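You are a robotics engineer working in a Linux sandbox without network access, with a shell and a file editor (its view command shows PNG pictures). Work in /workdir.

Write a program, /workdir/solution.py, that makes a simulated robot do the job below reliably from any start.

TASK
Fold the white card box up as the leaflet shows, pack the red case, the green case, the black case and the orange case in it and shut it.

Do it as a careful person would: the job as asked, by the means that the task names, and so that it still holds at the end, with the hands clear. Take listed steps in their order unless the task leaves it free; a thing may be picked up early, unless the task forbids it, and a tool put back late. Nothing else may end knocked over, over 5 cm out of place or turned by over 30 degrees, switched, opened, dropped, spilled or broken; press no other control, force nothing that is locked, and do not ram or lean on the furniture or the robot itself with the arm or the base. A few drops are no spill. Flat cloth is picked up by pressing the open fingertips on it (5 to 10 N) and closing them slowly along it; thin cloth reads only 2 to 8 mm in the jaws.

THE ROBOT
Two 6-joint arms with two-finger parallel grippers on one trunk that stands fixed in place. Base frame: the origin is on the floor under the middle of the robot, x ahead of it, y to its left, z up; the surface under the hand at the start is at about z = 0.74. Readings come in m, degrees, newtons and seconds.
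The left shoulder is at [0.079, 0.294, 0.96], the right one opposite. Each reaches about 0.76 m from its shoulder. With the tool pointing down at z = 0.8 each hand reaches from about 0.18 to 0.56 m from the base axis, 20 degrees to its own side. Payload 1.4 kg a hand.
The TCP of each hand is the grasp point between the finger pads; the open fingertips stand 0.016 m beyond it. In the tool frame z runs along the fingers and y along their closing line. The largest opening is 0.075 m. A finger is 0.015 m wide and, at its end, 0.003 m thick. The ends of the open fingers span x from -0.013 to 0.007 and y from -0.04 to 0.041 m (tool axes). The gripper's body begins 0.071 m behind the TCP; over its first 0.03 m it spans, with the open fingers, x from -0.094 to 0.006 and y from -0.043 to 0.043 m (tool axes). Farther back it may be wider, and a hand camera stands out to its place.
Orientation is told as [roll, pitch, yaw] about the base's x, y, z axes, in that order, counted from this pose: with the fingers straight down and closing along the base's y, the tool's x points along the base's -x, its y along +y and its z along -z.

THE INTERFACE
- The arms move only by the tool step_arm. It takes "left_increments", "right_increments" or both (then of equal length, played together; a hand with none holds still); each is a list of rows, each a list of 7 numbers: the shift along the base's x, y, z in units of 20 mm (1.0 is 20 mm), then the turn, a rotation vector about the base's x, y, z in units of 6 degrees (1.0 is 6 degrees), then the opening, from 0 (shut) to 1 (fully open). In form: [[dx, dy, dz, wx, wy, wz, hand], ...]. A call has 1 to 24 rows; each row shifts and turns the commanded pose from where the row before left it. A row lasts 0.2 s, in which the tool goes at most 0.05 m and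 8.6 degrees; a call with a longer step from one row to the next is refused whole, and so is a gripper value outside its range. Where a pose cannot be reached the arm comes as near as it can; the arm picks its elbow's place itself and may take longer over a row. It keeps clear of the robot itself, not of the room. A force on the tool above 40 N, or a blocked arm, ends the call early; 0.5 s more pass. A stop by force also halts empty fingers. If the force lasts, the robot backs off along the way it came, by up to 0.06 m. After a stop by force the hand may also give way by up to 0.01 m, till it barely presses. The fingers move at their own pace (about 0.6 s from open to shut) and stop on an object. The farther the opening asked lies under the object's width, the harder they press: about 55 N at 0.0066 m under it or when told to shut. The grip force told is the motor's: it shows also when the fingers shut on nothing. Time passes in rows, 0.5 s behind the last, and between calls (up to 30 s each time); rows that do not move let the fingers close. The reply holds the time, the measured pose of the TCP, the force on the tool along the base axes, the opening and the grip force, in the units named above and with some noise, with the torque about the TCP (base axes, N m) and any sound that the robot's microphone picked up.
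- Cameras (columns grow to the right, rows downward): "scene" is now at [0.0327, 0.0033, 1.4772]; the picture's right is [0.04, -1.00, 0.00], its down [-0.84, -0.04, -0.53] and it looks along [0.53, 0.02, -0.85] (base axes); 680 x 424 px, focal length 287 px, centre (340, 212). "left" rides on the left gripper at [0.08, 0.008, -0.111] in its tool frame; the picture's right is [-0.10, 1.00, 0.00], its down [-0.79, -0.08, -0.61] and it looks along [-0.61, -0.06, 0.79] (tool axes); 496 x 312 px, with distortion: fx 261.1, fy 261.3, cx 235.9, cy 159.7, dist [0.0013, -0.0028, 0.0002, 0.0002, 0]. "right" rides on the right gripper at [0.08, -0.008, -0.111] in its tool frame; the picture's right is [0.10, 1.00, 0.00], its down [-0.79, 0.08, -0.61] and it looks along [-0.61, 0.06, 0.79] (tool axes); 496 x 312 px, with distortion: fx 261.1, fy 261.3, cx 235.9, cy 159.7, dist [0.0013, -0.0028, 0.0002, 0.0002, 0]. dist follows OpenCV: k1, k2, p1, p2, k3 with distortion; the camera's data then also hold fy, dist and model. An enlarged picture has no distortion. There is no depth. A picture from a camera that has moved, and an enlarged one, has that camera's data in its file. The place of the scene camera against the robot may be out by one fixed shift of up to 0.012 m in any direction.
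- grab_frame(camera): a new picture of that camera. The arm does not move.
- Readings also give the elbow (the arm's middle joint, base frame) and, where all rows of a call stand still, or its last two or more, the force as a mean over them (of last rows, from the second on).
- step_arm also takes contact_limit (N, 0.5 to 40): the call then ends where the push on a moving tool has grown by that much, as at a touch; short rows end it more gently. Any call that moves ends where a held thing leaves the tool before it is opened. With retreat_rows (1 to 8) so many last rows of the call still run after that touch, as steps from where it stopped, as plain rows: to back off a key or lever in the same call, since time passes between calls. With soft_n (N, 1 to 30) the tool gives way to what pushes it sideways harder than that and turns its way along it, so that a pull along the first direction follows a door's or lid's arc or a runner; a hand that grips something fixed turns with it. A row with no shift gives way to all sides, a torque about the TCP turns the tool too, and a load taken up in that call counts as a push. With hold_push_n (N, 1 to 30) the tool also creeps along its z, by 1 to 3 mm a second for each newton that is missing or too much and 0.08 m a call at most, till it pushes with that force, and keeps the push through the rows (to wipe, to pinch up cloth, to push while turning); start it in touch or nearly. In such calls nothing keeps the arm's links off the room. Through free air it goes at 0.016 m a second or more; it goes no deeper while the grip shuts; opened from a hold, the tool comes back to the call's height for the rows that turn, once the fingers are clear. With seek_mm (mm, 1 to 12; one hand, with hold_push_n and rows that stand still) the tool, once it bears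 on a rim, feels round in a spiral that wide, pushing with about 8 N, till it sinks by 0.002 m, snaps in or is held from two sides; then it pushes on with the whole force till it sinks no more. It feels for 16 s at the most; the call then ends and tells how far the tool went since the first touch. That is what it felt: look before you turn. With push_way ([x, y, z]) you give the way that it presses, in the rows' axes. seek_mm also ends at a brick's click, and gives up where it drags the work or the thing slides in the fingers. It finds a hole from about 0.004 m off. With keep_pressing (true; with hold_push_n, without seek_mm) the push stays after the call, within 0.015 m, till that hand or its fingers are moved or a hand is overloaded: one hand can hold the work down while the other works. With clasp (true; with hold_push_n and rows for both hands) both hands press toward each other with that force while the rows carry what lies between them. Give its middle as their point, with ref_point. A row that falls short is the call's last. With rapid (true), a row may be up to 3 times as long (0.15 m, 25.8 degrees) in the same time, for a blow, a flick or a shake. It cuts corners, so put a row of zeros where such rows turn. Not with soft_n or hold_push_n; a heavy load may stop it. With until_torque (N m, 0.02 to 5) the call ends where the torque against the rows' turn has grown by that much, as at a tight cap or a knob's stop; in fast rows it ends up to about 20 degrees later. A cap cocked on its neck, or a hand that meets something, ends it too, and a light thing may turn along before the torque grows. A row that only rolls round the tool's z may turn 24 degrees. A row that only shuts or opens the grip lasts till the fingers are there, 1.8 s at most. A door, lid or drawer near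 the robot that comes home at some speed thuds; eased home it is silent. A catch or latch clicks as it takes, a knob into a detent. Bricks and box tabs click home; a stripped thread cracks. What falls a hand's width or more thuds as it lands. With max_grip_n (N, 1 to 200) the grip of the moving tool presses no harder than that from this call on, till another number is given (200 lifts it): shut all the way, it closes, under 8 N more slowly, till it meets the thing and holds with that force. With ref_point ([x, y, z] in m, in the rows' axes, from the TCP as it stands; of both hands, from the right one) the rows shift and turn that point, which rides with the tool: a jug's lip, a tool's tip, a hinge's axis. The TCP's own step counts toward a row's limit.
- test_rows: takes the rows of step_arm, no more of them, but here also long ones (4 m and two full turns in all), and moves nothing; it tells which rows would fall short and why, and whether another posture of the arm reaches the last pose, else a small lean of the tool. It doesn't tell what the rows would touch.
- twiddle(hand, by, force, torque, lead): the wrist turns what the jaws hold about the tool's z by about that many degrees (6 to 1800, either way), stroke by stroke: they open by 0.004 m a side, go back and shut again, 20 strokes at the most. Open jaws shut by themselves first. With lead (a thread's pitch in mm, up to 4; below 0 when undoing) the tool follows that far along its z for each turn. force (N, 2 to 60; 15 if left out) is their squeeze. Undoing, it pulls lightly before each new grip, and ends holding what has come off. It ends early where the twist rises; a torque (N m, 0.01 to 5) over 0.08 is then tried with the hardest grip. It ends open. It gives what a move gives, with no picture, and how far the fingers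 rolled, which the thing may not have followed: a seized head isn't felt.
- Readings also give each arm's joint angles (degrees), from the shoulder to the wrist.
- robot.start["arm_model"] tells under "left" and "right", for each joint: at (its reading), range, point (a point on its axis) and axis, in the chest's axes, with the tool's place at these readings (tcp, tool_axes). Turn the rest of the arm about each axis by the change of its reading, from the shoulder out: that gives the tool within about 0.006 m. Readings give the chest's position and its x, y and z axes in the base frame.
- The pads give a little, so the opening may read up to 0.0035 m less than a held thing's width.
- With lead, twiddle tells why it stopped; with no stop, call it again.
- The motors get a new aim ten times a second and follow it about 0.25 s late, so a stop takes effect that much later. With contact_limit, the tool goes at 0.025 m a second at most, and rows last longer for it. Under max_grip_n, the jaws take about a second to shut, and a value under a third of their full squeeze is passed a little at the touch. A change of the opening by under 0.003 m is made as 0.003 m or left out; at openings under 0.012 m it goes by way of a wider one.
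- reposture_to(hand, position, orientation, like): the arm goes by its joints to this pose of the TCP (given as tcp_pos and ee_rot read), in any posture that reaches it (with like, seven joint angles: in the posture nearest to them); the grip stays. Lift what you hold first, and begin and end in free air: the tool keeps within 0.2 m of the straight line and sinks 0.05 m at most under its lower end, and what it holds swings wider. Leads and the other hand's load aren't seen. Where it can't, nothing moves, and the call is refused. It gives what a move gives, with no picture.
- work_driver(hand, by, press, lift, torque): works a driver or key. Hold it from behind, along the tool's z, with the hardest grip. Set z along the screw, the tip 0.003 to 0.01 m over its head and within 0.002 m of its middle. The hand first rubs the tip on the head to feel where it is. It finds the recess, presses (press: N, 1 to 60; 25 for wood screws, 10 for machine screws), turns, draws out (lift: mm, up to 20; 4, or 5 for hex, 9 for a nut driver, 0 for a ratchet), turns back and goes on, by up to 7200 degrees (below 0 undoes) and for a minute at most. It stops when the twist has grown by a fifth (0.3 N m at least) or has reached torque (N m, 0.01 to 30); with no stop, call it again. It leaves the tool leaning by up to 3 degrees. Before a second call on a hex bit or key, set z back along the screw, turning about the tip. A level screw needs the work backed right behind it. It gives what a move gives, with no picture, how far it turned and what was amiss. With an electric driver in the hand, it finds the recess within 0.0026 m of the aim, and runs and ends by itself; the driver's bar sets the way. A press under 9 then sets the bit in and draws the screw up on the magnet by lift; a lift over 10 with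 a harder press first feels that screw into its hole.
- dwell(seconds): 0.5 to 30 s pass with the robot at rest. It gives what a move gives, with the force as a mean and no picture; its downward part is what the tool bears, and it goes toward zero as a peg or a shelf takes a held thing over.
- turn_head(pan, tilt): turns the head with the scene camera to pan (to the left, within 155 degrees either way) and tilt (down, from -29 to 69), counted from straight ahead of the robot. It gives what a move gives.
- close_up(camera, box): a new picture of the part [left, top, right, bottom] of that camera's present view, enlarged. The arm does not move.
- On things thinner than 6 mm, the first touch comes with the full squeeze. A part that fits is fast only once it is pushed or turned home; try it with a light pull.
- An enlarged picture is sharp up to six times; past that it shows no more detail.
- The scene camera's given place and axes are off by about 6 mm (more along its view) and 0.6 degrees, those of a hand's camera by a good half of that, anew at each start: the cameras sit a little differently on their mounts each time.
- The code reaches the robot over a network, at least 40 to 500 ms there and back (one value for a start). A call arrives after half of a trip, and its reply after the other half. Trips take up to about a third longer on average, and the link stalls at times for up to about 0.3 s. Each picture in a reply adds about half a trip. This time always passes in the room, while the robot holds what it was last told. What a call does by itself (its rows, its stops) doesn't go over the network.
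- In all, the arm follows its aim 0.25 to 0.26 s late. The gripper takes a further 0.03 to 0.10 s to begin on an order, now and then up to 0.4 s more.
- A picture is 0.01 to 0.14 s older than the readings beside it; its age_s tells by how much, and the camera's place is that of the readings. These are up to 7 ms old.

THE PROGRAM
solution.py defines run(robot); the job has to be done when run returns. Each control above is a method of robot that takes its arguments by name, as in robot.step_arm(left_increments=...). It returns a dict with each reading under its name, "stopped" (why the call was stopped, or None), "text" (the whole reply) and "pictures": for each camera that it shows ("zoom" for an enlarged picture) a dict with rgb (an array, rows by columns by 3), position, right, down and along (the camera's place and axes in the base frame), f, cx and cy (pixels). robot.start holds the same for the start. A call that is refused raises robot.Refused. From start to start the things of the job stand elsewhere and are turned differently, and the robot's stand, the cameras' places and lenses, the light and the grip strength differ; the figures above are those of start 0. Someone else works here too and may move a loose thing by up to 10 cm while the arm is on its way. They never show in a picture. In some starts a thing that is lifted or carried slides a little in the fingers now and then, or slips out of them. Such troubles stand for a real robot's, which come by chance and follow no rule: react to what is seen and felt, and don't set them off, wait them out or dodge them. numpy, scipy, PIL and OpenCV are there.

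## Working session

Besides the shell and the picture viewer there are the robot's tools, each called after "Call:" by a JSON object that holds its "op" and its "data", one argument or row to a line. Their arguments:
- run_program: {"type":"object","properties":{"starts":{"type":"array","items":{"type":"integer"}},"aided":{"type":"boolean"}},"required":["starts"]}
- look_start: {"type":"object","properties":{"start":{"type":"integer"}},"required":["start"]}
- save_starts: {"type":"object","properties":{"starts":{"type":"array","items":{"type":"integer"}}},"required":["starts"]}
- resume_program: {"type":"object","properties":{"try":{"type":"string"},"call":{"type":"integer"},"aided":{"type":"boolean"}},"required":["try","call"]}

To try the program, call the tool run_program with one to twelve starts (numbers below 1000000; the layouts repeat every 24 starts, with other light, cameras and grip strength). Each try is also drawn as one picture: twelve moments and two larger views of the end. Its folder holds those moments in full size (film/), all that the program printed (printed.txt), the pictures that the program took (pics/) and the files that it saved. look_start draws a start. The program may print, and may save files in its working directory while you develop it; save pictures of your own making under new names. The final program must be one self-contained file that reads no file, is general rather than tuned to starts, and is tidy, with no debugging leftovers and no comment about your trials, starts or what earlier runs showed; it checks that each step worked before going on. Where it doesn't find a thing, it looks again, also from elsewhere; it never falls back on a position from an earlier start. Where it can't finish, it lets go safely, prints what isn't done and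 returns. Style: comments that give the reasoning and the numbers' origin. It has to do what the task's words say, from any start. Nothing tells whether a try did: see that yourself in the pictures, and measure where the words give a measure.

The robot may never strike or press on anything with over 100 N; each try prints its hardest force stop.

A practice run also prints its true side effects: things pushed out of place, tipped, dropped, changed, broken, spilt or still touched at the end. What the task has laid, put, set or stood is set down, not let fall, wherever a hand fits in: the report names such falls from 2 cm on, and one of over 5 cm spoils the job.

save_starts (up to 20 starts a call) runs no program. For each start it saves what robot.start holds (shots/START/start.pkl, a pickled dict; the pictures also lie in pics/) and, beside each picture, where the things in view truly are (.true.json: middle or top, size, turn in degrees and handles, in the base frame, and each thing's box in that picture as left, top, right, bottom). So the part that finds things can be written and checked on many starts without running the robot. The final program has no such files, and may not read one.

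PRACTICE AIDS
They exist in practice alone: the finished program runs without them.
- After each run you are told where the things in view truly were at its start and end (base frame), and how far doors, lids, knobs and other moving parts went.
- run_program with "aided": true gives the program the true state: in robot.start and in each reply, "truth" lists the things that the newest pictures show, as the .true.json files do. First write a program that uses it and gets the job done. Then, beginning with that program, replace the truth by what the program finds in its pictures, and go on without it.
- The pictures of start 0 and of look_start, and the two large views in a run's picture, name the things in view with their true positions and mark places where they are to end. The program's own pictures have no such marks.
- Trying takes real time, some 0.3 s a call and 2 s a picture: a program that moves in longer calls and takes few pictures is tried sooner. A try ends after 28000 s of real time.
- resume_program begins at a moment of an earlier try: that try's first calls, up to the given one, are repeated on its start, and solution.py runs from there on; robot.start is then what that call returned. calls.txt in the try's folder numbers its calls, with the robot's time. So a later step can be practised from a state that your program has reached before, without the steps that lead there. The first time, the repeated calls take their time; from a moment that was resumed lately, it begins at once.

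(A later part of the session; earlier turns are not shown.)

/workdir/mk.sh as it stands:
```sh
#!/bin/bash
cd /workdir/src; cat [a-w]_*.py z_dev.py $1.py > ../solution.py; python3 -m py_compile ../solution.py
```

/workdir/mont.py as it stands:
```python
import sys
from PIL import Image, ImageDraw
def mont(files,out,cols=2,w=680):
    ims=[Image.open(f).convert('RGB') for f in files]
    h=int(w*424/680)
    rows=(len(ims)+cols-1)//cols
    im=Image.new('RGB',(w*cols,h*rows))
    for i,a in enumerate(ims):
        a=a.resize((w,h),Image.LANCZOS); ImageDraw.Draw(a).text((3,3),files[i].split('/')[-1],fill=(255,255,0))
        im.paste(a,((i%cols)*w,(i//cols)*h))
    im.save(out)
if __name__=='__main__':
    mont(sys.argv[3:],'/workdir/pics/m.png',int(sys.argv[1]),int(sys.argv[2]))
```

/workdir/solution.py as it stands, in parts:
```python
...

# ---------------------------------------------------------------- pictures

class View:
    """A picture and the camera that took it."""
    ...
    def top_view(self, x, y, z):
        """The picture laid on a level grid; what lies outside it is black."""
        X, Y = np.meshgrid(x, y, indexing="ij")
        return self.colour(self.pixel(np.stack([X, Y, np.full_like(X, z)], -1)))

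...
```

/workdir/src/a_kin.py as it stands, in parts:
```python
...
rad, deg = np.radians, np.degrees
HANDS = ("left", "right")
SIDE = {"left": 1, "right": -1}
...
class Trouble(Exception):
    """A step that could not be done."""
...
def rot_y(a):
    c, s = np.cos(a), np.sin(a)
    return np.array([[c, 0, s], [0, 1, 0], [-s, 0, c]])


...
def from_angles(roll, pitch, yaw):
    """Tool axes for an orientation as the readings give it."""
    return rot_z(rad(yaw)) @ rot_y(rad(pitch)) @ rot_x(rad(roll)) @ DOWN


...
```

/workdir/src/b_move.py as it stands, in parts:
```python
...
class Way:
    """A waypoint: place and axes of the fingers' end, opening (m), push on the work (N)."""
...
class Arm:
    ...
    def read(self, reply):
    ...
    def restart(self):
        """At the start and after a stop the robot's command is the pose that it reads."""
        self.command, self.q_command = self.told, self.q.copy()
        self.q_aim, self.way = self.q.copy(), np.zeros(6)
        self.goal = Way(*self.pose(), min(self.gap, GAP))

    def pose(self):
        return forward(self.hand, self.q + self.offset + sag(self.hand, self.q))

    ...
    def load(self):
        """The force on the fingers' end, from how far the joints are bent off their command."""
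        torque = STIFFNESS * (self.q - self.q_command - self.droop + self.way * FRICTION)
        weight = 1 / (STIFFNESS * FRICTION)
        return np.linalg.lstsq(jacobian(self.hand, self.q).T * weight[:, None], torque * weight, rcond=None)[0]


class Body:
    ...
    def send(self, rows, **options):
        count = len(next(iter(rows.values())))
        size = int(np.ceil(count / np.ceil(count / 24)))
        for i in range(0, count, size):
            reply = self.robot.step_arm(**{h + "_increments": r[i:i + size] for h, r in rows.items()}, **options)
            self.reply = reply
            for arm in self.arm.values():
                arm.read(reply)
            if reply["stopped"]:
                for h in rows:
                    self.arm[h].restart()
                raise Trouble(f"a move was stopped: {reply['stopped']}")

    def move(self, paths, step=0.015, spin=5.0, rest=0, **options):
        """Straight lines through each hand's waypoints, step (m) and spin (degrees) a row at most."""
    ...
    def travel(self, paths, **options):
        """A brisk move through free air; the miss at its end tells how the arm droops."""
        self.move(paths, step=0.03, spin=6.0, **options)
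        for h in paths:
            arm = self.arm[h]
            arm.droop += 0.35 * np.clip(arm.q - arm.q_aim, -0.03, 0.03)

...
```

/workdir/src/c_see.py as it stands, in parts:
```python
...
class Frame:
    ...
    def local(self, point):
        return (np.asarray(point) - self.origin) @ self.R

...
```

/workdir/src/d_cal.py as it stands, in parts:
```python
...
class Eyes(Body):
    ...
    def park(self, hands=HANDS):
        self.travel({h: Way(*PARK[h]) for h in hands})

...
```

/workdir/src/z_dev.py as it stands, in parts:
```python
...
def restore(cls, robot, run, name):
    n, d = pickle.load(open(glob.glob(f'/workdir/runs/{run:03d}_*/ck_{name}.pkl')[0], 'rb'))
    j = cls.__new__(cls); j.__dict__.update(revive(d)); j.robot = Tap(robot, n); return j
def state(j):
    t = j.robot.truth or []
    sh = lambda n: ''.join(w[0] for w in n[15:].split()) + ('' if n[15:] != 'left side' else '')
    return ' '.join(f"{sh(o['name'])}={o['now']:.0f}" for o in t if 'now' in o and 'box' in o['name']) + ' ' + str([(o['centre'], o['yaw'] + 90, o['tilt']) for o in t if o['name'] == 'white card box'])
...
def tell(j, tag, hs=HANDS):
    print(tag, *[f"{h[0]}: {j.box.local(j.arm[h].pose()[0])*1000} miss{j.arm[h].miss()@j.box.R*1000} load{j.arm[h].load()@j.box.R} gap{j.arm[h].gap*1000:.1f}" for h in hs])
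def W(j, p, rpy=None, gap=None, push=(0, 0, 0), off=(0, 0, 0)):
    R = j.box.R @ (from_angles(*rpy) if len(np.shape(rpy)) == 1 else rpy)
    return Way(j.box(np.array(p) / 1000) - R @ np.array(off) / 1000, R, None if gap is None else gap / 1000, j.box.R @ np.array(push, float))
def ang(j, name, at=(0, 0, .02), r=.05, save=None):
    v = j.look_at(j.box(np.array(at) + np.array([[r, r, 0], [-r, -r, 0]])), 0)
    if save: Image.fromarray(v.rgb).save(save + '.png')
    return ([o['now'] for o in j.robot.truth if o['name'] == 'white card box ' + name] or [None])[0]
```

View /workdir/pics/m.png

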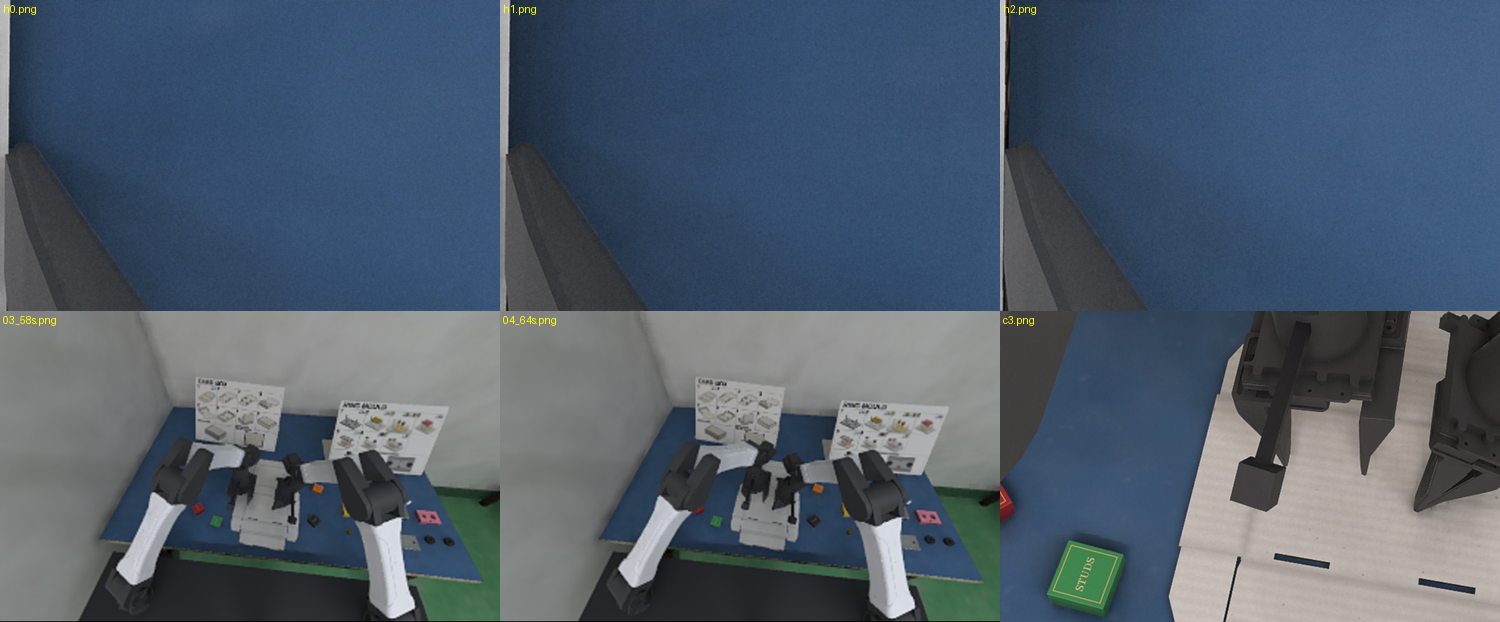

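```bash
cd /workdir; cat > src/x1.py <<'EOF'
def run(robot):
    j = restore(Eyes, robot, 9, 'cal')
    RR = (25, 0, 0)
    def L(v, z, push=(0, 0, 0), t=4): return W(j, (0, v, z - 1.7), (-t, 0, 0), 50, push, (0, 25, 0))
    def arc(a, F, T, t):
        c, s = np.cos(rad(a)), np.sin(rad(a))
        return L(84 + 43 * c, 43 * s, (0, -F * c - T * s, -F * s + T * c), t)
    def sn(n, pic=True):
        p, R = j.arm['left'].pose(); p1 = j.box.local(p + R @ [0, .025, 0]) * 1000
        a = ang(j, 'left side', (0, .09, .02), save=n if pic else None)
        print(n, j.robot.t, p1, j.arm['left'].load() @ j.box.R, a, [(o['centre'], o['tilt']) for o in j.robot.truth if o['name'] == 'white card box']); return a
    j.travel({'right': W(j, (0, -20, 40), RR, 0), 'left': L(140, 40)})
    j.move({'right': [W(j, (0, -20, 2), RR, 0), W(j, (0, -20, 1), RR, 0, (0, 0, -18))]}, step=.01)
    for k, (t, f, T, dt) in enumerate(((2, 9, 3, 0), (0, 12, 3, 0), (2, 12, 3, -.3), (-4, 12, 3, 0), (2, 12, 3, .3))):
        j.move({'left': [L(140, 30, t=t), L(138, 0, t=t), L(138, -1, (0, 0, -2), t)]}, step=.01)
        j.move({'left': [L(127, 0, (0, 0, -3), t), L(127, 0, (0, -f, -3), t)]}, step=.003)
        j.move({'left': [arc(a, f, T, t + dt * a) for a in range(0, 49, 8)]}, step=.01); r = sn(f'a{k}')
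        if r > 20: break
        j.move({'left': [L(110, 45, t=t), L(140, 45, t=t)]})
    else: return
    j.move({'left': [arc(a, f, T, t + dt * 48) for a in range(56, 81, 8)]}, step=.01); sn('b')
    j.move({'left': [arc(80, 0, 0, t), L(90, 60), L(140, 60)]}, step=.01); r = sn('c')
    j.robot.dwell(seconds=10); r = sn('c2')
    if r < 15: return
    j.move({'left': [L(140, 4), L(125, 4), L(110, 20), L(84, 25, (0, -3, 0))]}, step=.008); sn('c3')
    j.move({'left': L(120, 22)}, step=.01); sn('c4')
    j.robot.dwell(seconds=10); sn('c5')
    j.move({'left': [L(84, 22), L(60, 22, (0, -2, -2))]}, step=.008); sn('c6')
    j.move({'left': [L(84, 25), L(115, 24)]}, step=.01); sn('c7')
    j.robot.dwell(seconds=20); sn('c8')
    j.robot.dwell(seconds=30); sn('c9')
EOF
./mk.sh x1
```

```text
(no output)
```

Call:
{"op": "resume_program", "data": {
  "try": "009_start11",
  "call": 35,
  "aided": true
}}

```text
start 11: the program ran to its end; ended at 100 s after 27 calls; force stops 0; side effects: order box is still touched; picture: runs/015_start11/film.png
truly, at the start (base frame, m): white card box middle [0.408, -0.022, 0.741], turned -95.0 degrees; red case middle [0.374, 0.252, 0.749], turned 41.0 degrees; white card box inside top [0.41, -0.022, 0.743], turned -95.0 degrees; green case middle [0.328, 0.166, 0.749], turned -9.0 degrees; black case middle [0.371, -0.205, 0.749], turned 134.0 degrees; orange case middle [0.516, -0.233, 0.749], turned -113.0 degrees; white card box left front ear middle [0.332, 0.093, 0.741], turned to -0.0 degrees (shut 90.0, open 0.0); white card box left side middle [0.417, 0.086, 0.741], turned to 0.0 degrees (shut 90.0, open 0.0); white card box wall top middle [0.3, -0.013, 0.741], turned to -0.0 degrees (shut 90.0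, open 0.0); white card box right front ear middle [0.315, -0.123, 0.741], turned to -0.0 degrees (shut 90.0, open 0.0); white card box front wall middle [0.325, -0.015, 0.741], turned to -0.0 degrees (shut 90.0, open 0.0); white card box inner wall middle [0.276, -0.011, 0.741], turned to 0.0 degrees (shut 90.0, open 0.0); white card box right side middle [0.4, -0.13, 0.741], turned to 0.0 degrees (shut 90.0, open 0.0); white card box left back ear middle [0.499, 0.079, 0.741], turned to 0.0 degrees (shut 90.0, open 0.0); slim brass core middle [0.34, -0.33, 0.751], turned -90.0 degrees; white card box back wall middle [0.491, -0.028, 0.741], turned to -0.0 degrees (shut 90.0, open 0.0)
truly, at the end (base frame, m): white card box middle [0.408, -0.022, 0.741], turned -95.0 degrees; red case middle [0.374, 0.252, 0.749], turned 41.0 degrees; white card box inside top [0.41, -0.022, 0.743], turned -95.0 degrees; green case middle [0.328, 0.166, 0.749], turned -9.0 degrees; black case middle [0.371, -0.205, 0.749], turned 134.0 degrees; orange case middle [0.516, -0.233, 0.749], turned -113.0 degrees; white card box left side middle [0.417, 0.086, 0.742], turned to 1.5 degrees (shut 90.0, open 0.0); white card box right side middle [0.4, -0.13, 0.742], turned to 0.0 degrees (shut 90.0, open 0.0); white card box front wall middle [0.325, -0.015, 0.742], turned to -0.0 degrees (shut 90.0, open 0.0); white card box back wall middle [0.491, -0.029, 0.741], turned to 0.0 degrees (shut 90.0, open 0.0); white card box left front ear middle [0.332, 0.092, 0.742], turned to 0.0 degrees (shut 90.0, open 0.0); white card box left back ear middle [0.499, 0.079, 0.742], turned to 0.0 degrees (shut 90.0, open 0.0); white card box wall top middle [0.301, -0.013, 0.742], turned to -0.0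 degrees (shut 90.0, open 0.0); white card box right back ear middle [0.482, -0.136, 0.742], turned to 0.0 degrees (shut 90.0, open 0.0); white card box right front ear middle [0.315, -0.123, 0.742], turned to -0.0 degrees (shut 90.0, open 0.0); white card box inner wall middle [0.276, -0.011, 0.742], turned to -0.0 degrees (shut 90.0, open 0.0)
truly, parts that move: white card box left front ear turns from 90 (shut) to 0 (open) degrees: -0 at the start, -0 to -0 on the way, 0 at the end; white card box left side turns from 90 (shut) to 0 (open) degrees: 0 at the start, 0 to 1.5 on the way, 1.5 at the end; white card box wall top turns from 90 (shut) to 0 (open) degrees: -0 at the start, -0 to -0 on the way, -0 at the end; white card box right front ear turns from 90 (shut) to 0 (open) degrees: -0 at the start, -0 to -0 on the way, -0 at the end; white card box front wall turns from 90 (shut) to 0 (open) degrees: -0 at the start, -0 to -0 on the way, -0 at the end; white card box inner wall turns from 90 (shut) to 0 (open) degrees: 0 at the start, 0 to 0 on the way, -0 at the end; white card box right side turns from 90 (shut) to 0 (open) degrees: 0 at the start, 0 to 0 on the way, 0 at the end; white card box left back ear turns from 90 (shut) to 0 (open) degrees: 0 at the start, 0 to 0 on the way, 0 at the end
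a0 60.4 [ 1.38 64.57 21.78] [-0.28  0.11 -2.69] 0.0 [([0.408, -0.022, 0.741], 0)]
a1 69.5 [ 7.47 50.27 24.53] [-0.01  0.15  1.27] 0.0 [([0.408, -0.022, 0.741], 0)]
a2 78.6 [ 0.87 65.91  9.81] [-0.64  2.98  0.6 ] 0.2 [([0.408, -0.022, 0.741], 0)]
a3 87.8 [ 9.23 45.23 24.01] [-0.04  0.02  1.89] 0.0 [([0.408, -0.022, 0.741], 0)]
a4 97.0 [-6.28 86.31 12.96] [-0.12  2.49 -2.71] 1.5 [([0.408, -0.022, 0.741], 0)]
```

```bash
cd /workdir; cat > src/x1.py <<'EOF'
def run(robot):
    j = restore(Eyes, robot, 9, 'cal')
    RR = (25, 0, 40)
    def L(u, z, push=(0, 0, 0), t=4): return W(j, (u, 10, z - 1.7), rot_y(rad(-t)) @ from_angles(0, 0, -90), 60, push, (0, -30, 0))
    def arc(a, F, T, t):
        c, s = np.cos(rad(a)), np.sin(rad(a))
        return L(-60 - 90 * c, 90 * s, (F * c + T * s, 0, -F * s + T * c), t)
    def sn(n, pic=True):
        p, R = j.arm['left'].pose(); p1 = j.box.local(p + R @ [0, -.03, 0]) * 1000
        a = ang(j, 'front wall', (-.09, 0, .02), .07, save=n if pic else None)
        print(n, j.robot.t, p1, j.arm['left'].load() @ j.box.R, state(j)); return a
    j.travel({'right': W(j, (20, -50, 40), RR, 0), 'left': L(-165, 40)})
    j.move({'right': [W(j, (20, -50, 2), RR, 0), W(j, (20, -50, 1), RR, 0, (0, 0, -15))]}, step=.01)
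    for k, (t, f, T, dt) in enumerate(((2, 4, 1.5, 0), (2, 6, 1.5, 0), (0, 5, 2, 0), (4, 5, 2, 0))):
        j.move({'left': [L(-165, 30, t=t), L(-162, 0, t=t), L(-162, -1, (0, 0, -2), t)]}, step=.01)
        j.move({'left': [L(-150, 0, (0, 0, -2), t), L(-150, 0, (f, 0, -2), t)]}, step=.003); sn(f'o{k}', False)
        r = 0
        for a in (4, 10, 18, 28, 40, 52, 64):
            j.move({'left': arc(a, f, T, t)}, step=.004); r0, r = r, sn(f'a{k}_{a}')
            if r < max(r0, 1): break
        if r > 20: break
        j.move({'left': [L(-150, 75, t=t), L(-165, 75, t=t)]})
    else: return
    j.move({'left': [arc(a, 0, 0, t), L(-100, 120), L(-165, 120)]}, step=.01); r = sn('c')
    j.robot.dwell(seconds=10); r = sn('c2')
EOF
./mk.sh x1
```

```text
(no output)
```

Call:
{"op": "resume_program", "data": {
  "try": "009_start11",
  "call": 35,
  "aided": true
}}

```text
start 11: the program ran to its end; ended at 87 s after 26 calls; force stops 0; side effects: order box is still touched; picture: runs/016_start11/film.png
truly, at the start (base frame, m): white card box middle [0.408, -0.022, 0.741], turned -95.0 degrees; red case middle [0.374, 0.252, 0.749], turned 41.0 degrees; white card box inside top [0.41, -0.022, 0.743], turned -95.0 degrees; green case middle [0.328, 0.166, 0.749], turned -9.0 degrees; black case middle [0.371, -0.205, 0.749], turned 134.0 degrees; orange case middle [0.516, -0.233, 0.749], turned -113.0 degrees; white card box left front ear middle [0.332, 0.093, 0.741], turned to -0.0 degrees (shut 90.0, open 0.0); white card box left side middle [0.417, 0.086, 0.741], turned to 0.0 degrees (shut 90.0, open 0.0); white card box wall top middle [0.3, -0.013, 0.741], turned to -0.0 degrees (shut 90.0, open 0.0); white card box right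 front ear middle [0.315, -0.123, 0.741], turned to -0.0 degrees (shut 90.0, open 0.0); white card box front wall middle [0.325, -0.015, 0.741], turned to -0.0 degrees (shut 90.0, open 0.0); white card box inner wall middle [0.276, -0.011, 0.741], turned to 0.0 degrees (shut 90.0, open 0.0); white card box right side middle [0.4, -0.13, 0.741], turned to 0.0 degrees (shut 90.0, open 0.0); white card box left back ear middle [0.499, 0.079, 0.741], turned to 0.0 degrees (shut 90.0, open 0.0); slim brass core middle [0.34, -0.33, 0.751], turned -90.0 degrees; white card box back wall middle [0.491, -0.028, 0.741], turned to -0.0 degrees (shut 90.0, open 0.0)
truly, at the end (base frame, m): white card box middle [0.408, -0.022, 0.741], turned -95.0 degrees; red case middle [0.374, 0.252, 0.749], turned 41.0 degrees; white card box inside top [0.41, -0.022, 0.743], turned -95.0 degrees; green case middle [0.328, 0.166, 0.749], turned -9.0 degrees; black case middle [0.371, -0.205, 0.749], turned 134.0 degrees; orange case middle [0.516, -0.233, 0.749], turned -113.0 degrees; white card box front wall middle [0.325, -0.015, 0.741], turned to -0.0 degrees (shut 90.0, open 0.0); white card box right side middle [0.4, -0.13, 0.741], turned to 0.0 degrees (shut 90.0, open 0.0); white card box wall top middle [0.301, -0.013, 0.742], turned to 0.1 degrees (shut 90.0, open 0.0); white card box right back ear middle [0.482, -0.136, 0.741], turned to 0.0 degrees (shut 90.0, open 0.0); white card box back wall middle [0.491, -0.028, 0.741], turned to 0.0 degrees (shut 90.0, open 0.0); white card box inner wall middle [0.276, -0.011, 0.742], turned to 0.2 degrees (shut 90.0, open 0.0); white card box left front ear middle [0.332, 0.093, 0.742], turned to -0.0 degrees (shut 90.0, open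 0.0); white card box left side middle [0.417, 0.086, 0.742], turned to 0.0 degrees (shut 90.0, open 0.0); white card box right front ear middle [0.315, -0.123, 0.742], turned to -0.0 degrees (shut 90.0, open 0.0); white card box right lid wing middle [0.564, -0.132, 0.741], turned to 0.0 degrees (shut 90.0, open 0.0)
truly, parts that move: white card box left front ear turns from 90 (shut) to 0 (open) degrees: -0 at the start, -0 to -0 on the way, -0 at the end; white card box left side turns from 90 (shut) to 0 (open) degrees: 0 at the start, 0 to 0 on the way, 0 at the end; white card box wall top turns from 90 (shut) to 0 (open) degrees: -0 at the start, -0.1 to 1.3 on the way, 0.1 at the end; white card box right front ear turns from 90 (shut) to 0 (open) degrees: -0 at the start, -0 to -0 on the way, -0 at the end; white card box front wall turns from 90 (shut) to 0 (open) degrees: -0 at the start, -0 to 0.5 on the way, -0 at the end; white card box inner wall turns from 90 (shut) to 0 (open) degrees: 0 at the start, 0 to 1.4 on the way, 0.2 at the end; white card box right side turns from 90 (shut) to 0 (open) degrees: 0 at the start, 0 to 0 on the way, 0 at the end; white card box left back ear turns from 90 (shut) to 0 (open) degrees: 0 at the start, 0 to 0 on the way, 0 at the end
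o0 58.6 [-149.61    8.29    2.09] [-4.66 -0.15  4.17] iw=-0 wt=0 fw=-0 rs=0 rbe=0 bw=0 lfe=-0 rfe=-0 rlw=0 l=-0 [([0.408, -0.022, 0.741], -5.0, 0)]
a0_4 59.9 [-149.1     8.23    4.09] [-4.41 -0.19 -0.79] iw=-0 wt=0 fw=0 rs=0 rbe=0 bw=0 lfe=-0 rfe=-0 rlw=0 l=-0 [([0.408, -0.022, 0.741], -5.0, 0)]
o1 66.4 [-134.55    4.14    2.35] [-7.3   0.08  9.59] wt=-0 iw=0 fw=-0 rs=0 rbe=0 bw=0 lfe=-0 rfe=-0 rlw=0 l=-0 [([0.408, -0.022, 0.741], -5.0, 0)]
a1_4 67.7 [-133.92    4.07    3.5 ] [-6.9  -0.01  4.17] wt=-0 iw=0 fw=0 rs=0 rbe=0 bw=0 lfe=-0 rfe=-0 rlw=0 l=-0 [([0.408, -0.022, 0.741], -5.0, 0)]
o2 74.7 [-106.09    5.75    1.69] [-4.89  1.46 13.12] fw=-0 wt=-0 iw=0 rs=0 rbe=0 bw=0 lfe=-0 rfe=-0 ls=0 rlw=0 [([0.408, -0.022, 0.741], -5.0, 0)]
a2_4 76.0 [-105.68    5.63    2.59] [-4.39  1.32  7.17] fw=-0 wt=-0 iw=0 rs=0 rbe=0 bw=0 lfe=-0 rfe=-0 ls=0 rlw=0 [([0.408, -0.022, 0.741], -5.0, 0)]
o3 82.8 [-75.86   2.99   1.38] [-2.89  3.72  9.02] fw=-0 wt=0 rs=0 rbe=0 bw=0 iw=0 lfe=-0 rfe=-0 ls=0 rlw=0 [([0.408, -0.022, 0.741], -5.0, 0)]
a3_4 84.2 [-75.12   3.09   2.34] [-1.63  3.45  2.73] fw=-0 wt=0 rs=0 rbe=0 bw=0 iw=0 lfe=-0 rfe=-0 ls=0 rlw=0 [([0.408, -0.022, 0.741], -5.0, 0)]
```

```bash
cd /workdir; cat > src/x0.py <<'EOF'
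EOF
./mk.sh x0; cp solution.py dev/lib.py; cat > dev/t1.py <<'EOF'
import sys; sys.path.insert(0,'/workdir/dev')
from lib import *
ims=[]
for s in range(16):
    st=pickle.load(open(f'/workdir/shots/{s}/start.pkl','rb'))
    v=View(st['pictures']['scene'])
    x,y=np.arange(0.95,-0.05,-0.0025),np.arange(0.7,-0.7,-0.0025)
    top=v.top_view(x,y,0.74).astype(np.uint8).copy()
    for gx in np.arange(0,0.95,.1):
        i=int((0.95-gx)/.0025); top[i,::6]=(255,255,0)
    for gy in np.arange(-.6,.61,.1):
        i=int((0.7-gy)/.0025); top[::6,i]=(255,255,0)
    cv2.putText(top,str(s),(5,20),0,.7,(255,255,255),2)
    ims.append(top)
Image.fromarray(np.vstack([np.hstack(ims[i:i+3]) for i in (0,3,6)])).save('/workdir/pics/tops.png')
Image.fromarray(np.vstack([np.hstack(ims[i:i+3]) for i in (9,12)])).save('/workdir/pics/tops2.png')
st=pickle.load(open(f'/workdir/shots/11/start.pkl','rb')); print(st.keys())
Image.fromarray(st['pictures']['scene']['rgb']).resize((1360,848)).save('/workdir/pics/s11.png')
EOF
python3 dev/t1.py
```

```text
dict_keys(['stopped', 'text', 'time', 'left_tcp_pos', 'left_ee_rot', 'left_wrist_force', 'left_torque', 'left_opening', 'left_grip_force', 'left_joint angles', 'left_elbow', 'right_tcp_pos', 'right_ee_rot', 'right_wrist_force', 'right_torque', 'right_opening', 'right_grip_force', 'right_joint angles', 'right_elbow', 'chest position', 'chest axes', 'head pan, tilt', 'pictures', 'arm_model'])
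```

View /workdir/pics/tops.png

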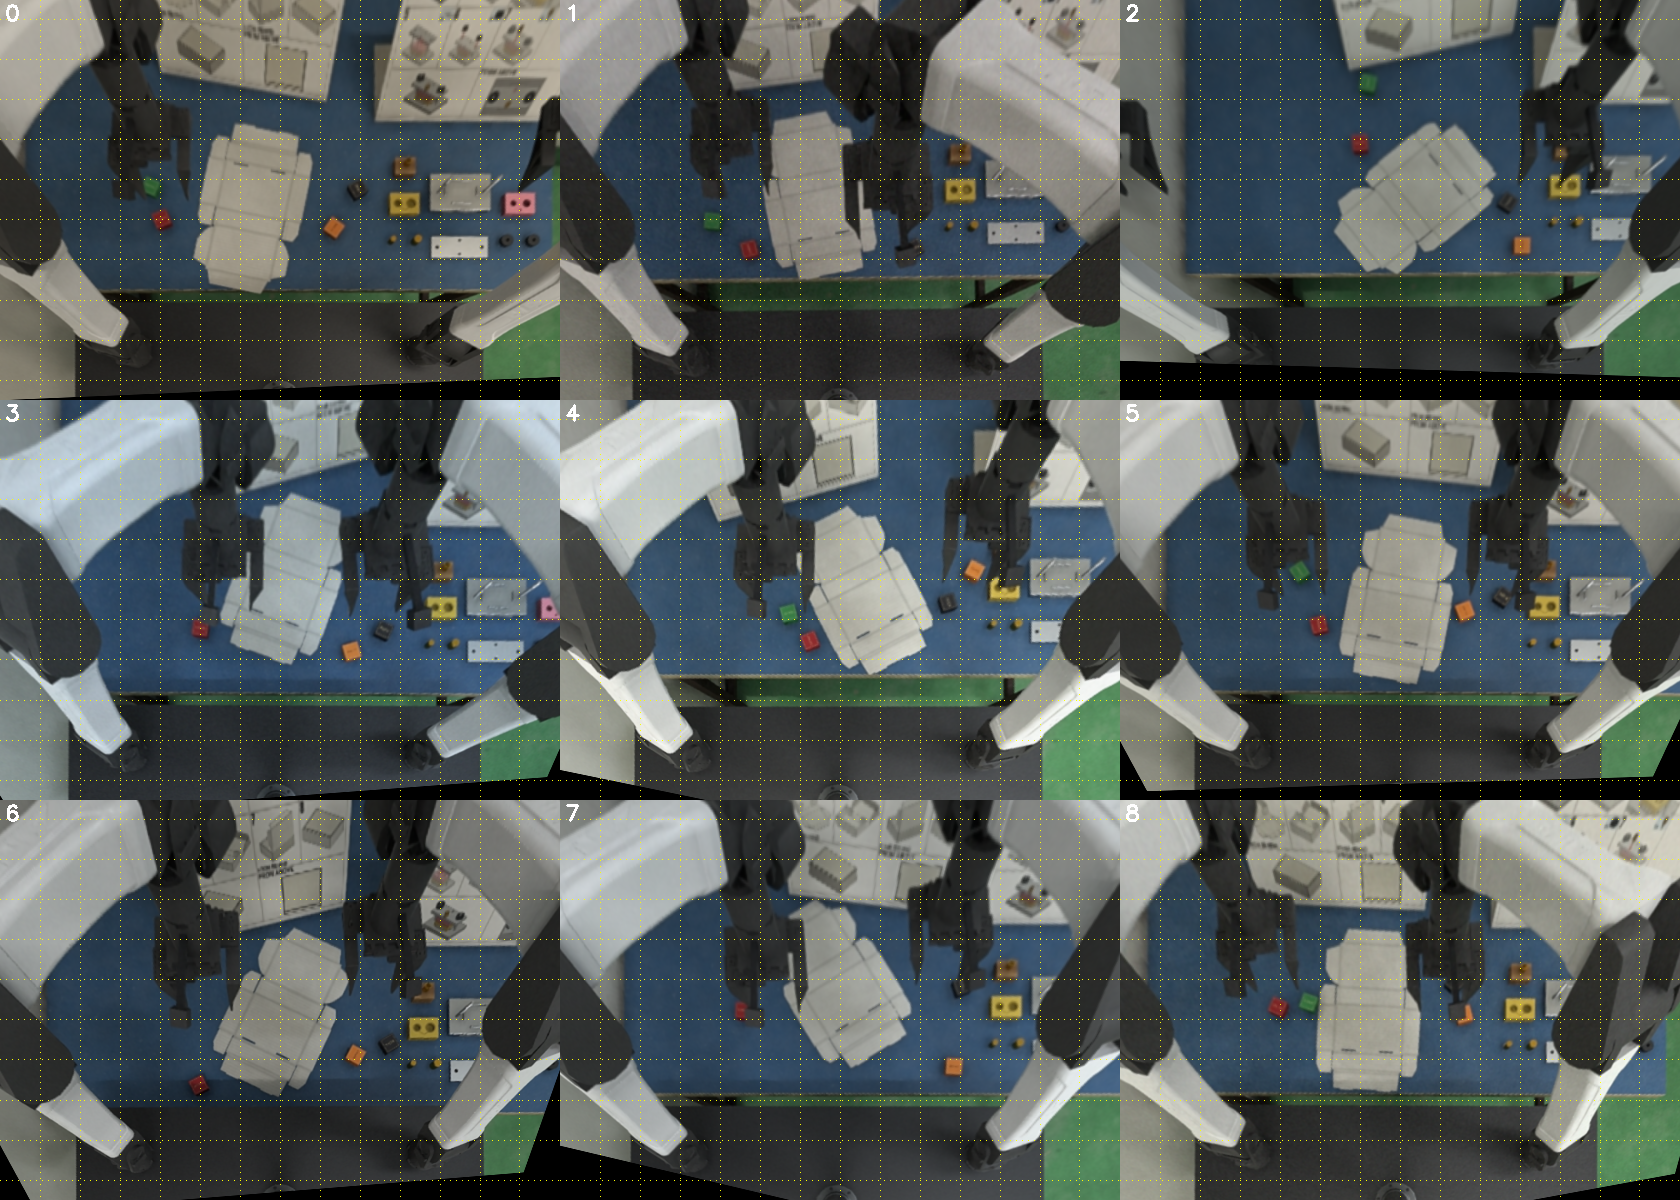

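View /workdir/pics/tops2.png

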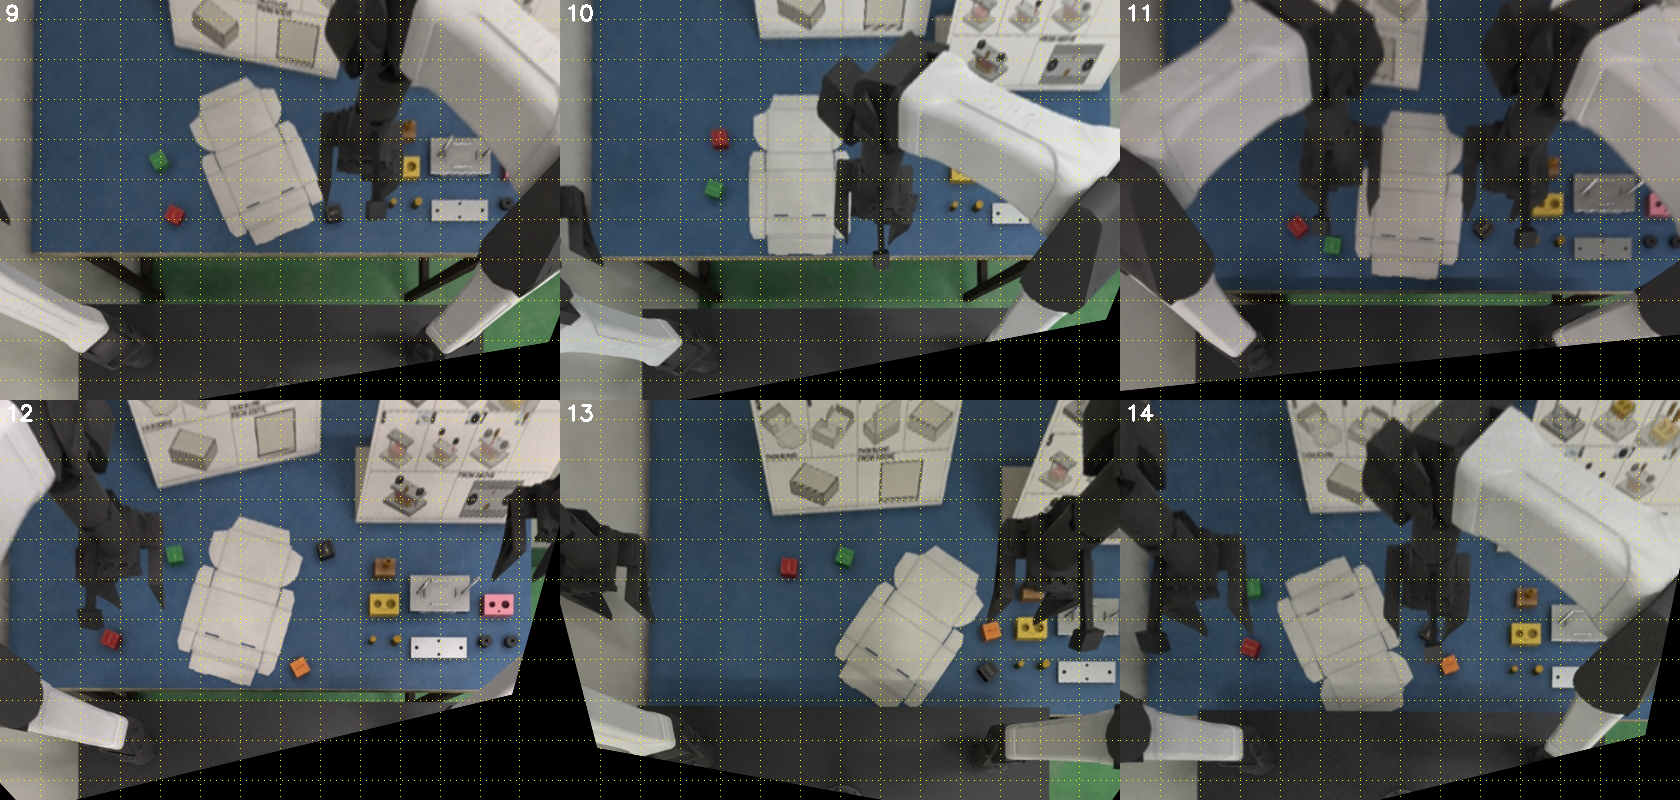

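```bash
cd /workdir; sed -n '36,62p' runs/016_start11/calls.txt | cut -c1-260; python3 mont.py 3 500 runs/016_start11/a0_4.png runs/016_start11/a1_4.png runs/016_start11/a3_4.png runs/016_start11/film/0[357]*.png
```

```text
36 51.5 s step_arm
37 54.0 s step_arm
38 56.0 s step_arm
39 58.6 s step_arm
40 58.8 s close_up
41 59.9 s step_arm
42 60.1 s close_up
43 61.6 s step_arm
44 64.3 s step_arm
45 66.4 s step_arm
46 66.6 s close_up
47 67.7 s step_arm
48 67.8 s close_up
49 69.8 s step_arm
50 72.6 s step_arm
51 74.7 s step_arm
52 74.8 s close_up
53 76.0 s step_arm
54 76.2 s close_up
55 78.1 s step_arm
56 80.8 s step_arm
57 82.8 s step_arm
58 83.0 s close_up
59 84.2 s step_arm
60 84.3 s close_up
61 86.5 s step_arm
```

View /workdir/pics/m.png

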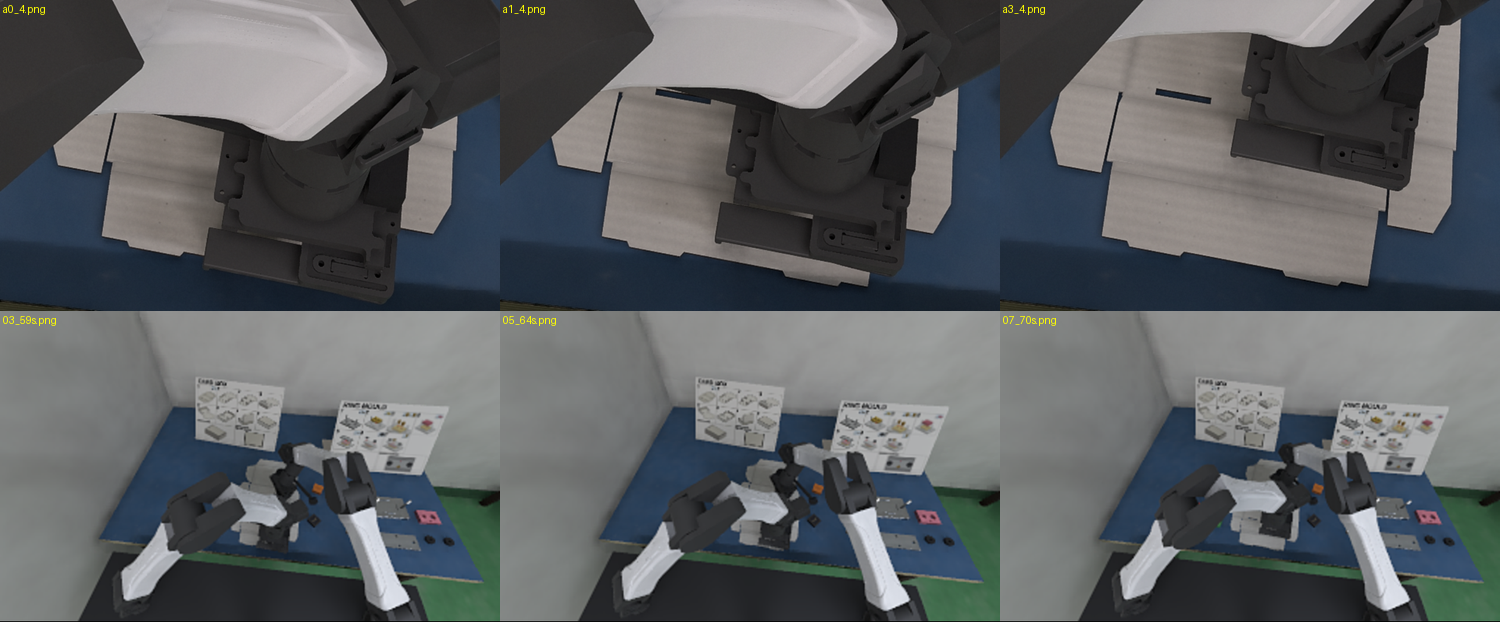

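```bash
cd /workdir; cat > src/x1.py <<'EOF'
def run(robot):
    j = restore(Eyes, robot, 9, 'cal')
    def L(u, z, push=(0, 0, 0), t=2): return W(j, (u, 10, z - 1.7), rot_y(rad(-t)) @ from_angles(0, 0, -90), 60, push, (0, -30, 0))
    def T(tag):
        tell(j, tag, ['left']); print('   ', [l for l in j.reply['text'].split('\n') if not any(k in l for k in ('tcp_pos', 'ee_rot', 'wrist_force', '_torque', '_opening', 'grip_force', 'joint angles', 'elbow:', 'chest', 'head pan', 'time:'))])
    j.travel({'left': L(-165, 40)}); T('a'); print(j.reply['text'], j.reply.keys())
    j.move({'left': L(-165, 5)}); T('b')
    j.move({'left': L(-165, 75)}); T('c')
    j.move({'left': L(-165, 5)}); T('d')
    j.move({'left': [L(-162, 0), L(-162, -1, (0, 0, -2))]}, step=.01); T('e')
    j.move({'left': [L(-150, 0, (0, 0, -2)), L(-150, 0, (4, 0, -2))]}, step=.003); T('f')
    j.move({'left': [L(-150, 75)]}); T('g')
    j.move({'left': [L(-165, 75)]}); T('h')
    for u in (-180, -200, -220, -240):
        j.move({'left': [L(u, 20)]}); T(u)
EOF
./mk.sh x1
```

```text
(no output)
```

Call:
{"op": "resume_program", "data": {
  "try": "009_start11",
  "call": 35,
  "aided": true
}}

```text
start 11: the program ran to its end; ended at 66 s after 12 calls; force stops 0; side effects: none; picture: runs/017_start11/film.png
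truly, at the start (base frame, m): white card box middle [0.408, -0.022, 0.741], turned -95.0 degrees; red case middle [0.374, 0.252, 0.749], turned 41.0 degrees; white card box inside top [0.41, -0.022, 0.743], turned -95.0 degrees; green case middle [0.328, 0.166, 0.749], turned -9.0 degrees; black case middle [0.371, -0.205, 0.749], turned 134.0 degrees; orange case middle [0.516, -0.233, 0.749], turned -113.0 degrees; white card box left front ear middle [0.332, 0.093, 0.741], turned to -0.0 degrees (shut 90.0, open 0.0); white card box left side middle [0.417, 0.086, 0.741], turned to 0.0 degrees (shut 90.0, open 0.0); white card box wall top middle [0.3, -0.013, 0.741], turned to -0.0 degrees (shut 90.0, open 0.0); white card box right front ear middle [0.315, -0.123, 0.741], turned to -0.0 degrees (shut 90.0, open 0.0); white card box front wall middle [0.325, -0.015, 0.741], turned to -0.0 degrees (shut 90.0, open 0.0); white card box inner wall middle [0.276, -0.011, 0.741], turned to 0.0 degrees (shut 90.0, open 0.0); white card box right side middle [0.4, -0.13, 0.741], turned to 0.0 degrees (shut 90.0, open 0.0); white card box left back ear middle [0.499, 0.079, 0.741], turned to 0.0 degrees (shut 90.0, open 0.0); slim brass core middle [0.34, -0.33, 0.751], turned -90.0 degrees; white card box back wall middle [0.491, -0.028, 0.741], turned to -0.0 degrees (shut 90.0, open 0.0)
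truly, at the end (base frame, m): white card box middle [0.422, -0.024, 0.742], turned -95.0 degrees; red case middle [0.374, 0.252, 0.749], turned 41.0 degrees; white card box inside top [0.423, -0.024, 0.743], turned -95.0 degrees; green case middle [0.328, 0.166, 0.749], turned -9.0 degrees; black case middle [0.371, -0.205, 0.749], turned 134.0 degrees; orange case middle [0.516, -0.233, 0.749], turned -113.0 degrees; white card box inner wall middle [0.289, -0.013, 0.742], turned to -0.0 degrees (shut 90.0, open 0.0); white card box wall top middle [0.314, -0.015, 0.742], turned to 0.0 degrees (shut 90.0, open 0.0); white card box front wall middle [0.339, -0.017, 0.742], turned to -0.0 degrees (shut 90.0, open 0.0); white card box left front ear middle [0.345, 0.091, 0.742], turned to 0.0 degrees (shut 90.0, open 0.0); white card box right front ear middle [0.328, -0.125, 0.742], turned to 0.0 degrees (shut 90.0, open 0.0); stout brass core middle [0.34, -0.39, 0.751], turned -90.0 degrees; white card box left side middle [0.43, 0.084, 0.742], turned to 0.0 degrees (shut 90.0, open 0.0); slim brass core middle [0.34, -0.33, 0.751], turned -90.0 degrees; pressure plate middle [0.325, -0.5, 0.744], turned -90.0 degrees; white card box right side middle [0.413, -0.132, 0.742], turned to -0.0 degrees (shut 90.0, open 0.0)
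truly, parts that move: white card box left front ear turns from 90 (shut) to 0 (open) degrees: -0 at the start, -0 to -0 on the way, 0 at the end; white card box left side turns from 90 (shut) to 0 (open) degrees: 0 at the start, 0 to 0 on the way, 0 at the end; white card box wall top turns from 90 (shut) to 0 (open) degrees: -0 at the start, -0 to -0 on the way, 0 at the end; white card box right front ear turns from 90 (shut) to 0 (open) degrees: -0 at the start, -0 to -0 on the way, 0 at the end; white card box front wall turns from 90 (shut) to 0 (open) degrees: -0 at the start, -0 to -0 on the way, -0 at the end; white card box inner wall turns from 90 (shut) to 0 (open) degrees: 0 at the start, 0 to 0 on the way, -0 at the end; white card box right side turns from 90 (shut) to 0 (open) degrees: 0 at the start, 0 to 0 on the way, -0 at the end; white card box left back ear turns from 90 (shut) to 0 (open) degrees: 0 at the start, 0 to 0 on the way, 0 at the end
0, 1.0]]
head pan, tilt: [5.8, 51.8] dict_keys(['stopped', 'text', 'time', 'left_tcp_pos', 'left_ee_rot', 'left_wrist_force', 'left_torque', 'left_opening', 'left_grip_force', 'left_joint angles', 'left_elbow', 'right_tcp_pos', 'right_ee_rot', 'right_wrist_force', 'right_torque', 'right_opening', 'right_grip_force', 'right_joint angles', 'right_elbow', "left joints allow a turn about the tool's z of", 'chest position', 'chest axes', 'head pan, tilt', 'truth', 'pictures'])
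b l: [-136.37    9.99    3.41] miss[-1.35 -0.01 -0.94] load[-0.17  0.    0.33] gap60.1
    ["left joints allow a turn about the tool's z of: [40.0, -160.0]"]
c l: [-134.94    9.61   73.32] miss[ 0.07 -0.39 -1.03] load[0.06 0.04 0.34] gap60.1
    ["left joints allow a turn about the tool's z of: [80.0, -160.0]"]
d l: [-136.93    9.39    4.93] miss[-1.91 -0.61  0.59] load[ 0.03 -0.13  0.32] gap60.1
    ["left joints allow a turn about the tool's z of: [30.0, -160.0]"]
e l: [-135.59   10.63    2.79] miss[-3.57  0.63  4.45] load[-0.61  0.    4.89] gap59.8
    ["left joints allow a turn about the tool's z of: [80.0, -160.0]"]
f l: [-108.7     7.88    3.75] miss[11.32 -2.12  4.4 ] load[-2.61  0.17  3.04] gap60.1
    ["left joints allow a turn about the tool's z of: [80.0, -160.0]"]
g l: [-117.1    12.86   73.87] miss[ 2.92  2.86 -0.48] load[ 0.45  0.48 -0.76] gap60.1
    ["left joints allow a turn about the tool's z of: [80.0, -160.0]"]
h l: [-134.53   10.07   75.03] miss[0.49 0.07 0.68] load[0.01 0.07 1.03] gap60.1
    ["left joints allow a turn about the tool's z of: [80.0, -150.0]"]
-180 l: [-150.45   10.79   19.35] miss[-0.43  0.79  0.  ] load[-0.01  0.13  0.62] gap60.1
    ["left joints allow a turn about the tool's z of: [20.0, -150.0]"]
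-200 l: [-171.17   10.96   19.21] miss[-1.16  0.96 -0.14] load[-0.23  0.16  1.62] gap60.1
    ["left joints allow a turn about the tool's z of: [0.0, -150.0]"]
-220 l: [-181.14   10.93   18.36] miss[ 8.87  0.93 -0.99] load[0.39 0.66 1.47] gap60.1
    ["left hand out of reach, approached as far as the arm can: row 2 (row 2: the arm would meet the robot's body; short by 0.01 m and 0.0 degrees)", "left joints allow a turn about the tool's z of: [0.0, -150.0]"]
-240 l: [-181.98   11.25   19.16] miss[28.04  1.25 -0.19] load[1.4  1.8  2.02] gap60.1
    ["left hand out of reach, approached as far as the arm can: row 1 (row 1: the arm would meet the robot's body; short by 0.009 m and 0.0 degrees)", "left joints allow a turn about the tool's z of: [0.0, -150.0]"]
```

```bash
cd /workdir; python3 - <<'EOF'
import re
s=open('src/b_move.py').read()
s=s.replace('''            if reply["stopped"]:
                for h in rows:
                    self.arm[h].restart()
                raise Trouble(f"a move was stopped: {reply['stopped']}")''','''            short = [line for line in reply["text"].split("\\n") if "out of reach" in line]
            if reply["stopped"] or short:
                for h in rows:
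                    self.arm[h].restart()
                raise Trouble(f"a move was cut short: {reply['stopped'] or short[0]}")''')
open('src/b_move.py','w').write(s)
EOF
cat > src/x1.py <<'EOF'
def run(robot):
    j = restore(Eyes, robot, 9, 'cal')
    for h in HANDS:
        s = SIDE[h]
        for yaw, pts in ((0, [(20, 150), (20, 110), (0, 0), (-130, 110), (-130, 60), (120, 60)]), (-45, [(20, 150), (20, 110)]), (-90, [(20, 150), (20, 110), (-130, 110), (-130, 60)]), (40, [(20, 150), (20, 110)])):
            out = []
            for u, v in pts:
                P = lambda z, f=0: W(j, (u, s * v, z), (0, 0, s * yaw), 0, (0, 0, -f))
                try:
                    j.travel({h: [Way(j.arm[h].goal.p * [1, 1, 0] + [0, 0, .775]), P(30)]})
                    j.move({h: [P(6), P(0), P(0, 3)]}, step=.008)
                    out.append(f'{u, v}: {j.box.local(j.arm[h].pose()[0])[2]*1000:.1f}')
                except Trouble as e: out.append(str(e)[-50:])
            print(h, yaw, *out)
        j.travel({h: P(60)}); j.park([h])
EOF
./mk.sh x1
```

```text
(no output)
```

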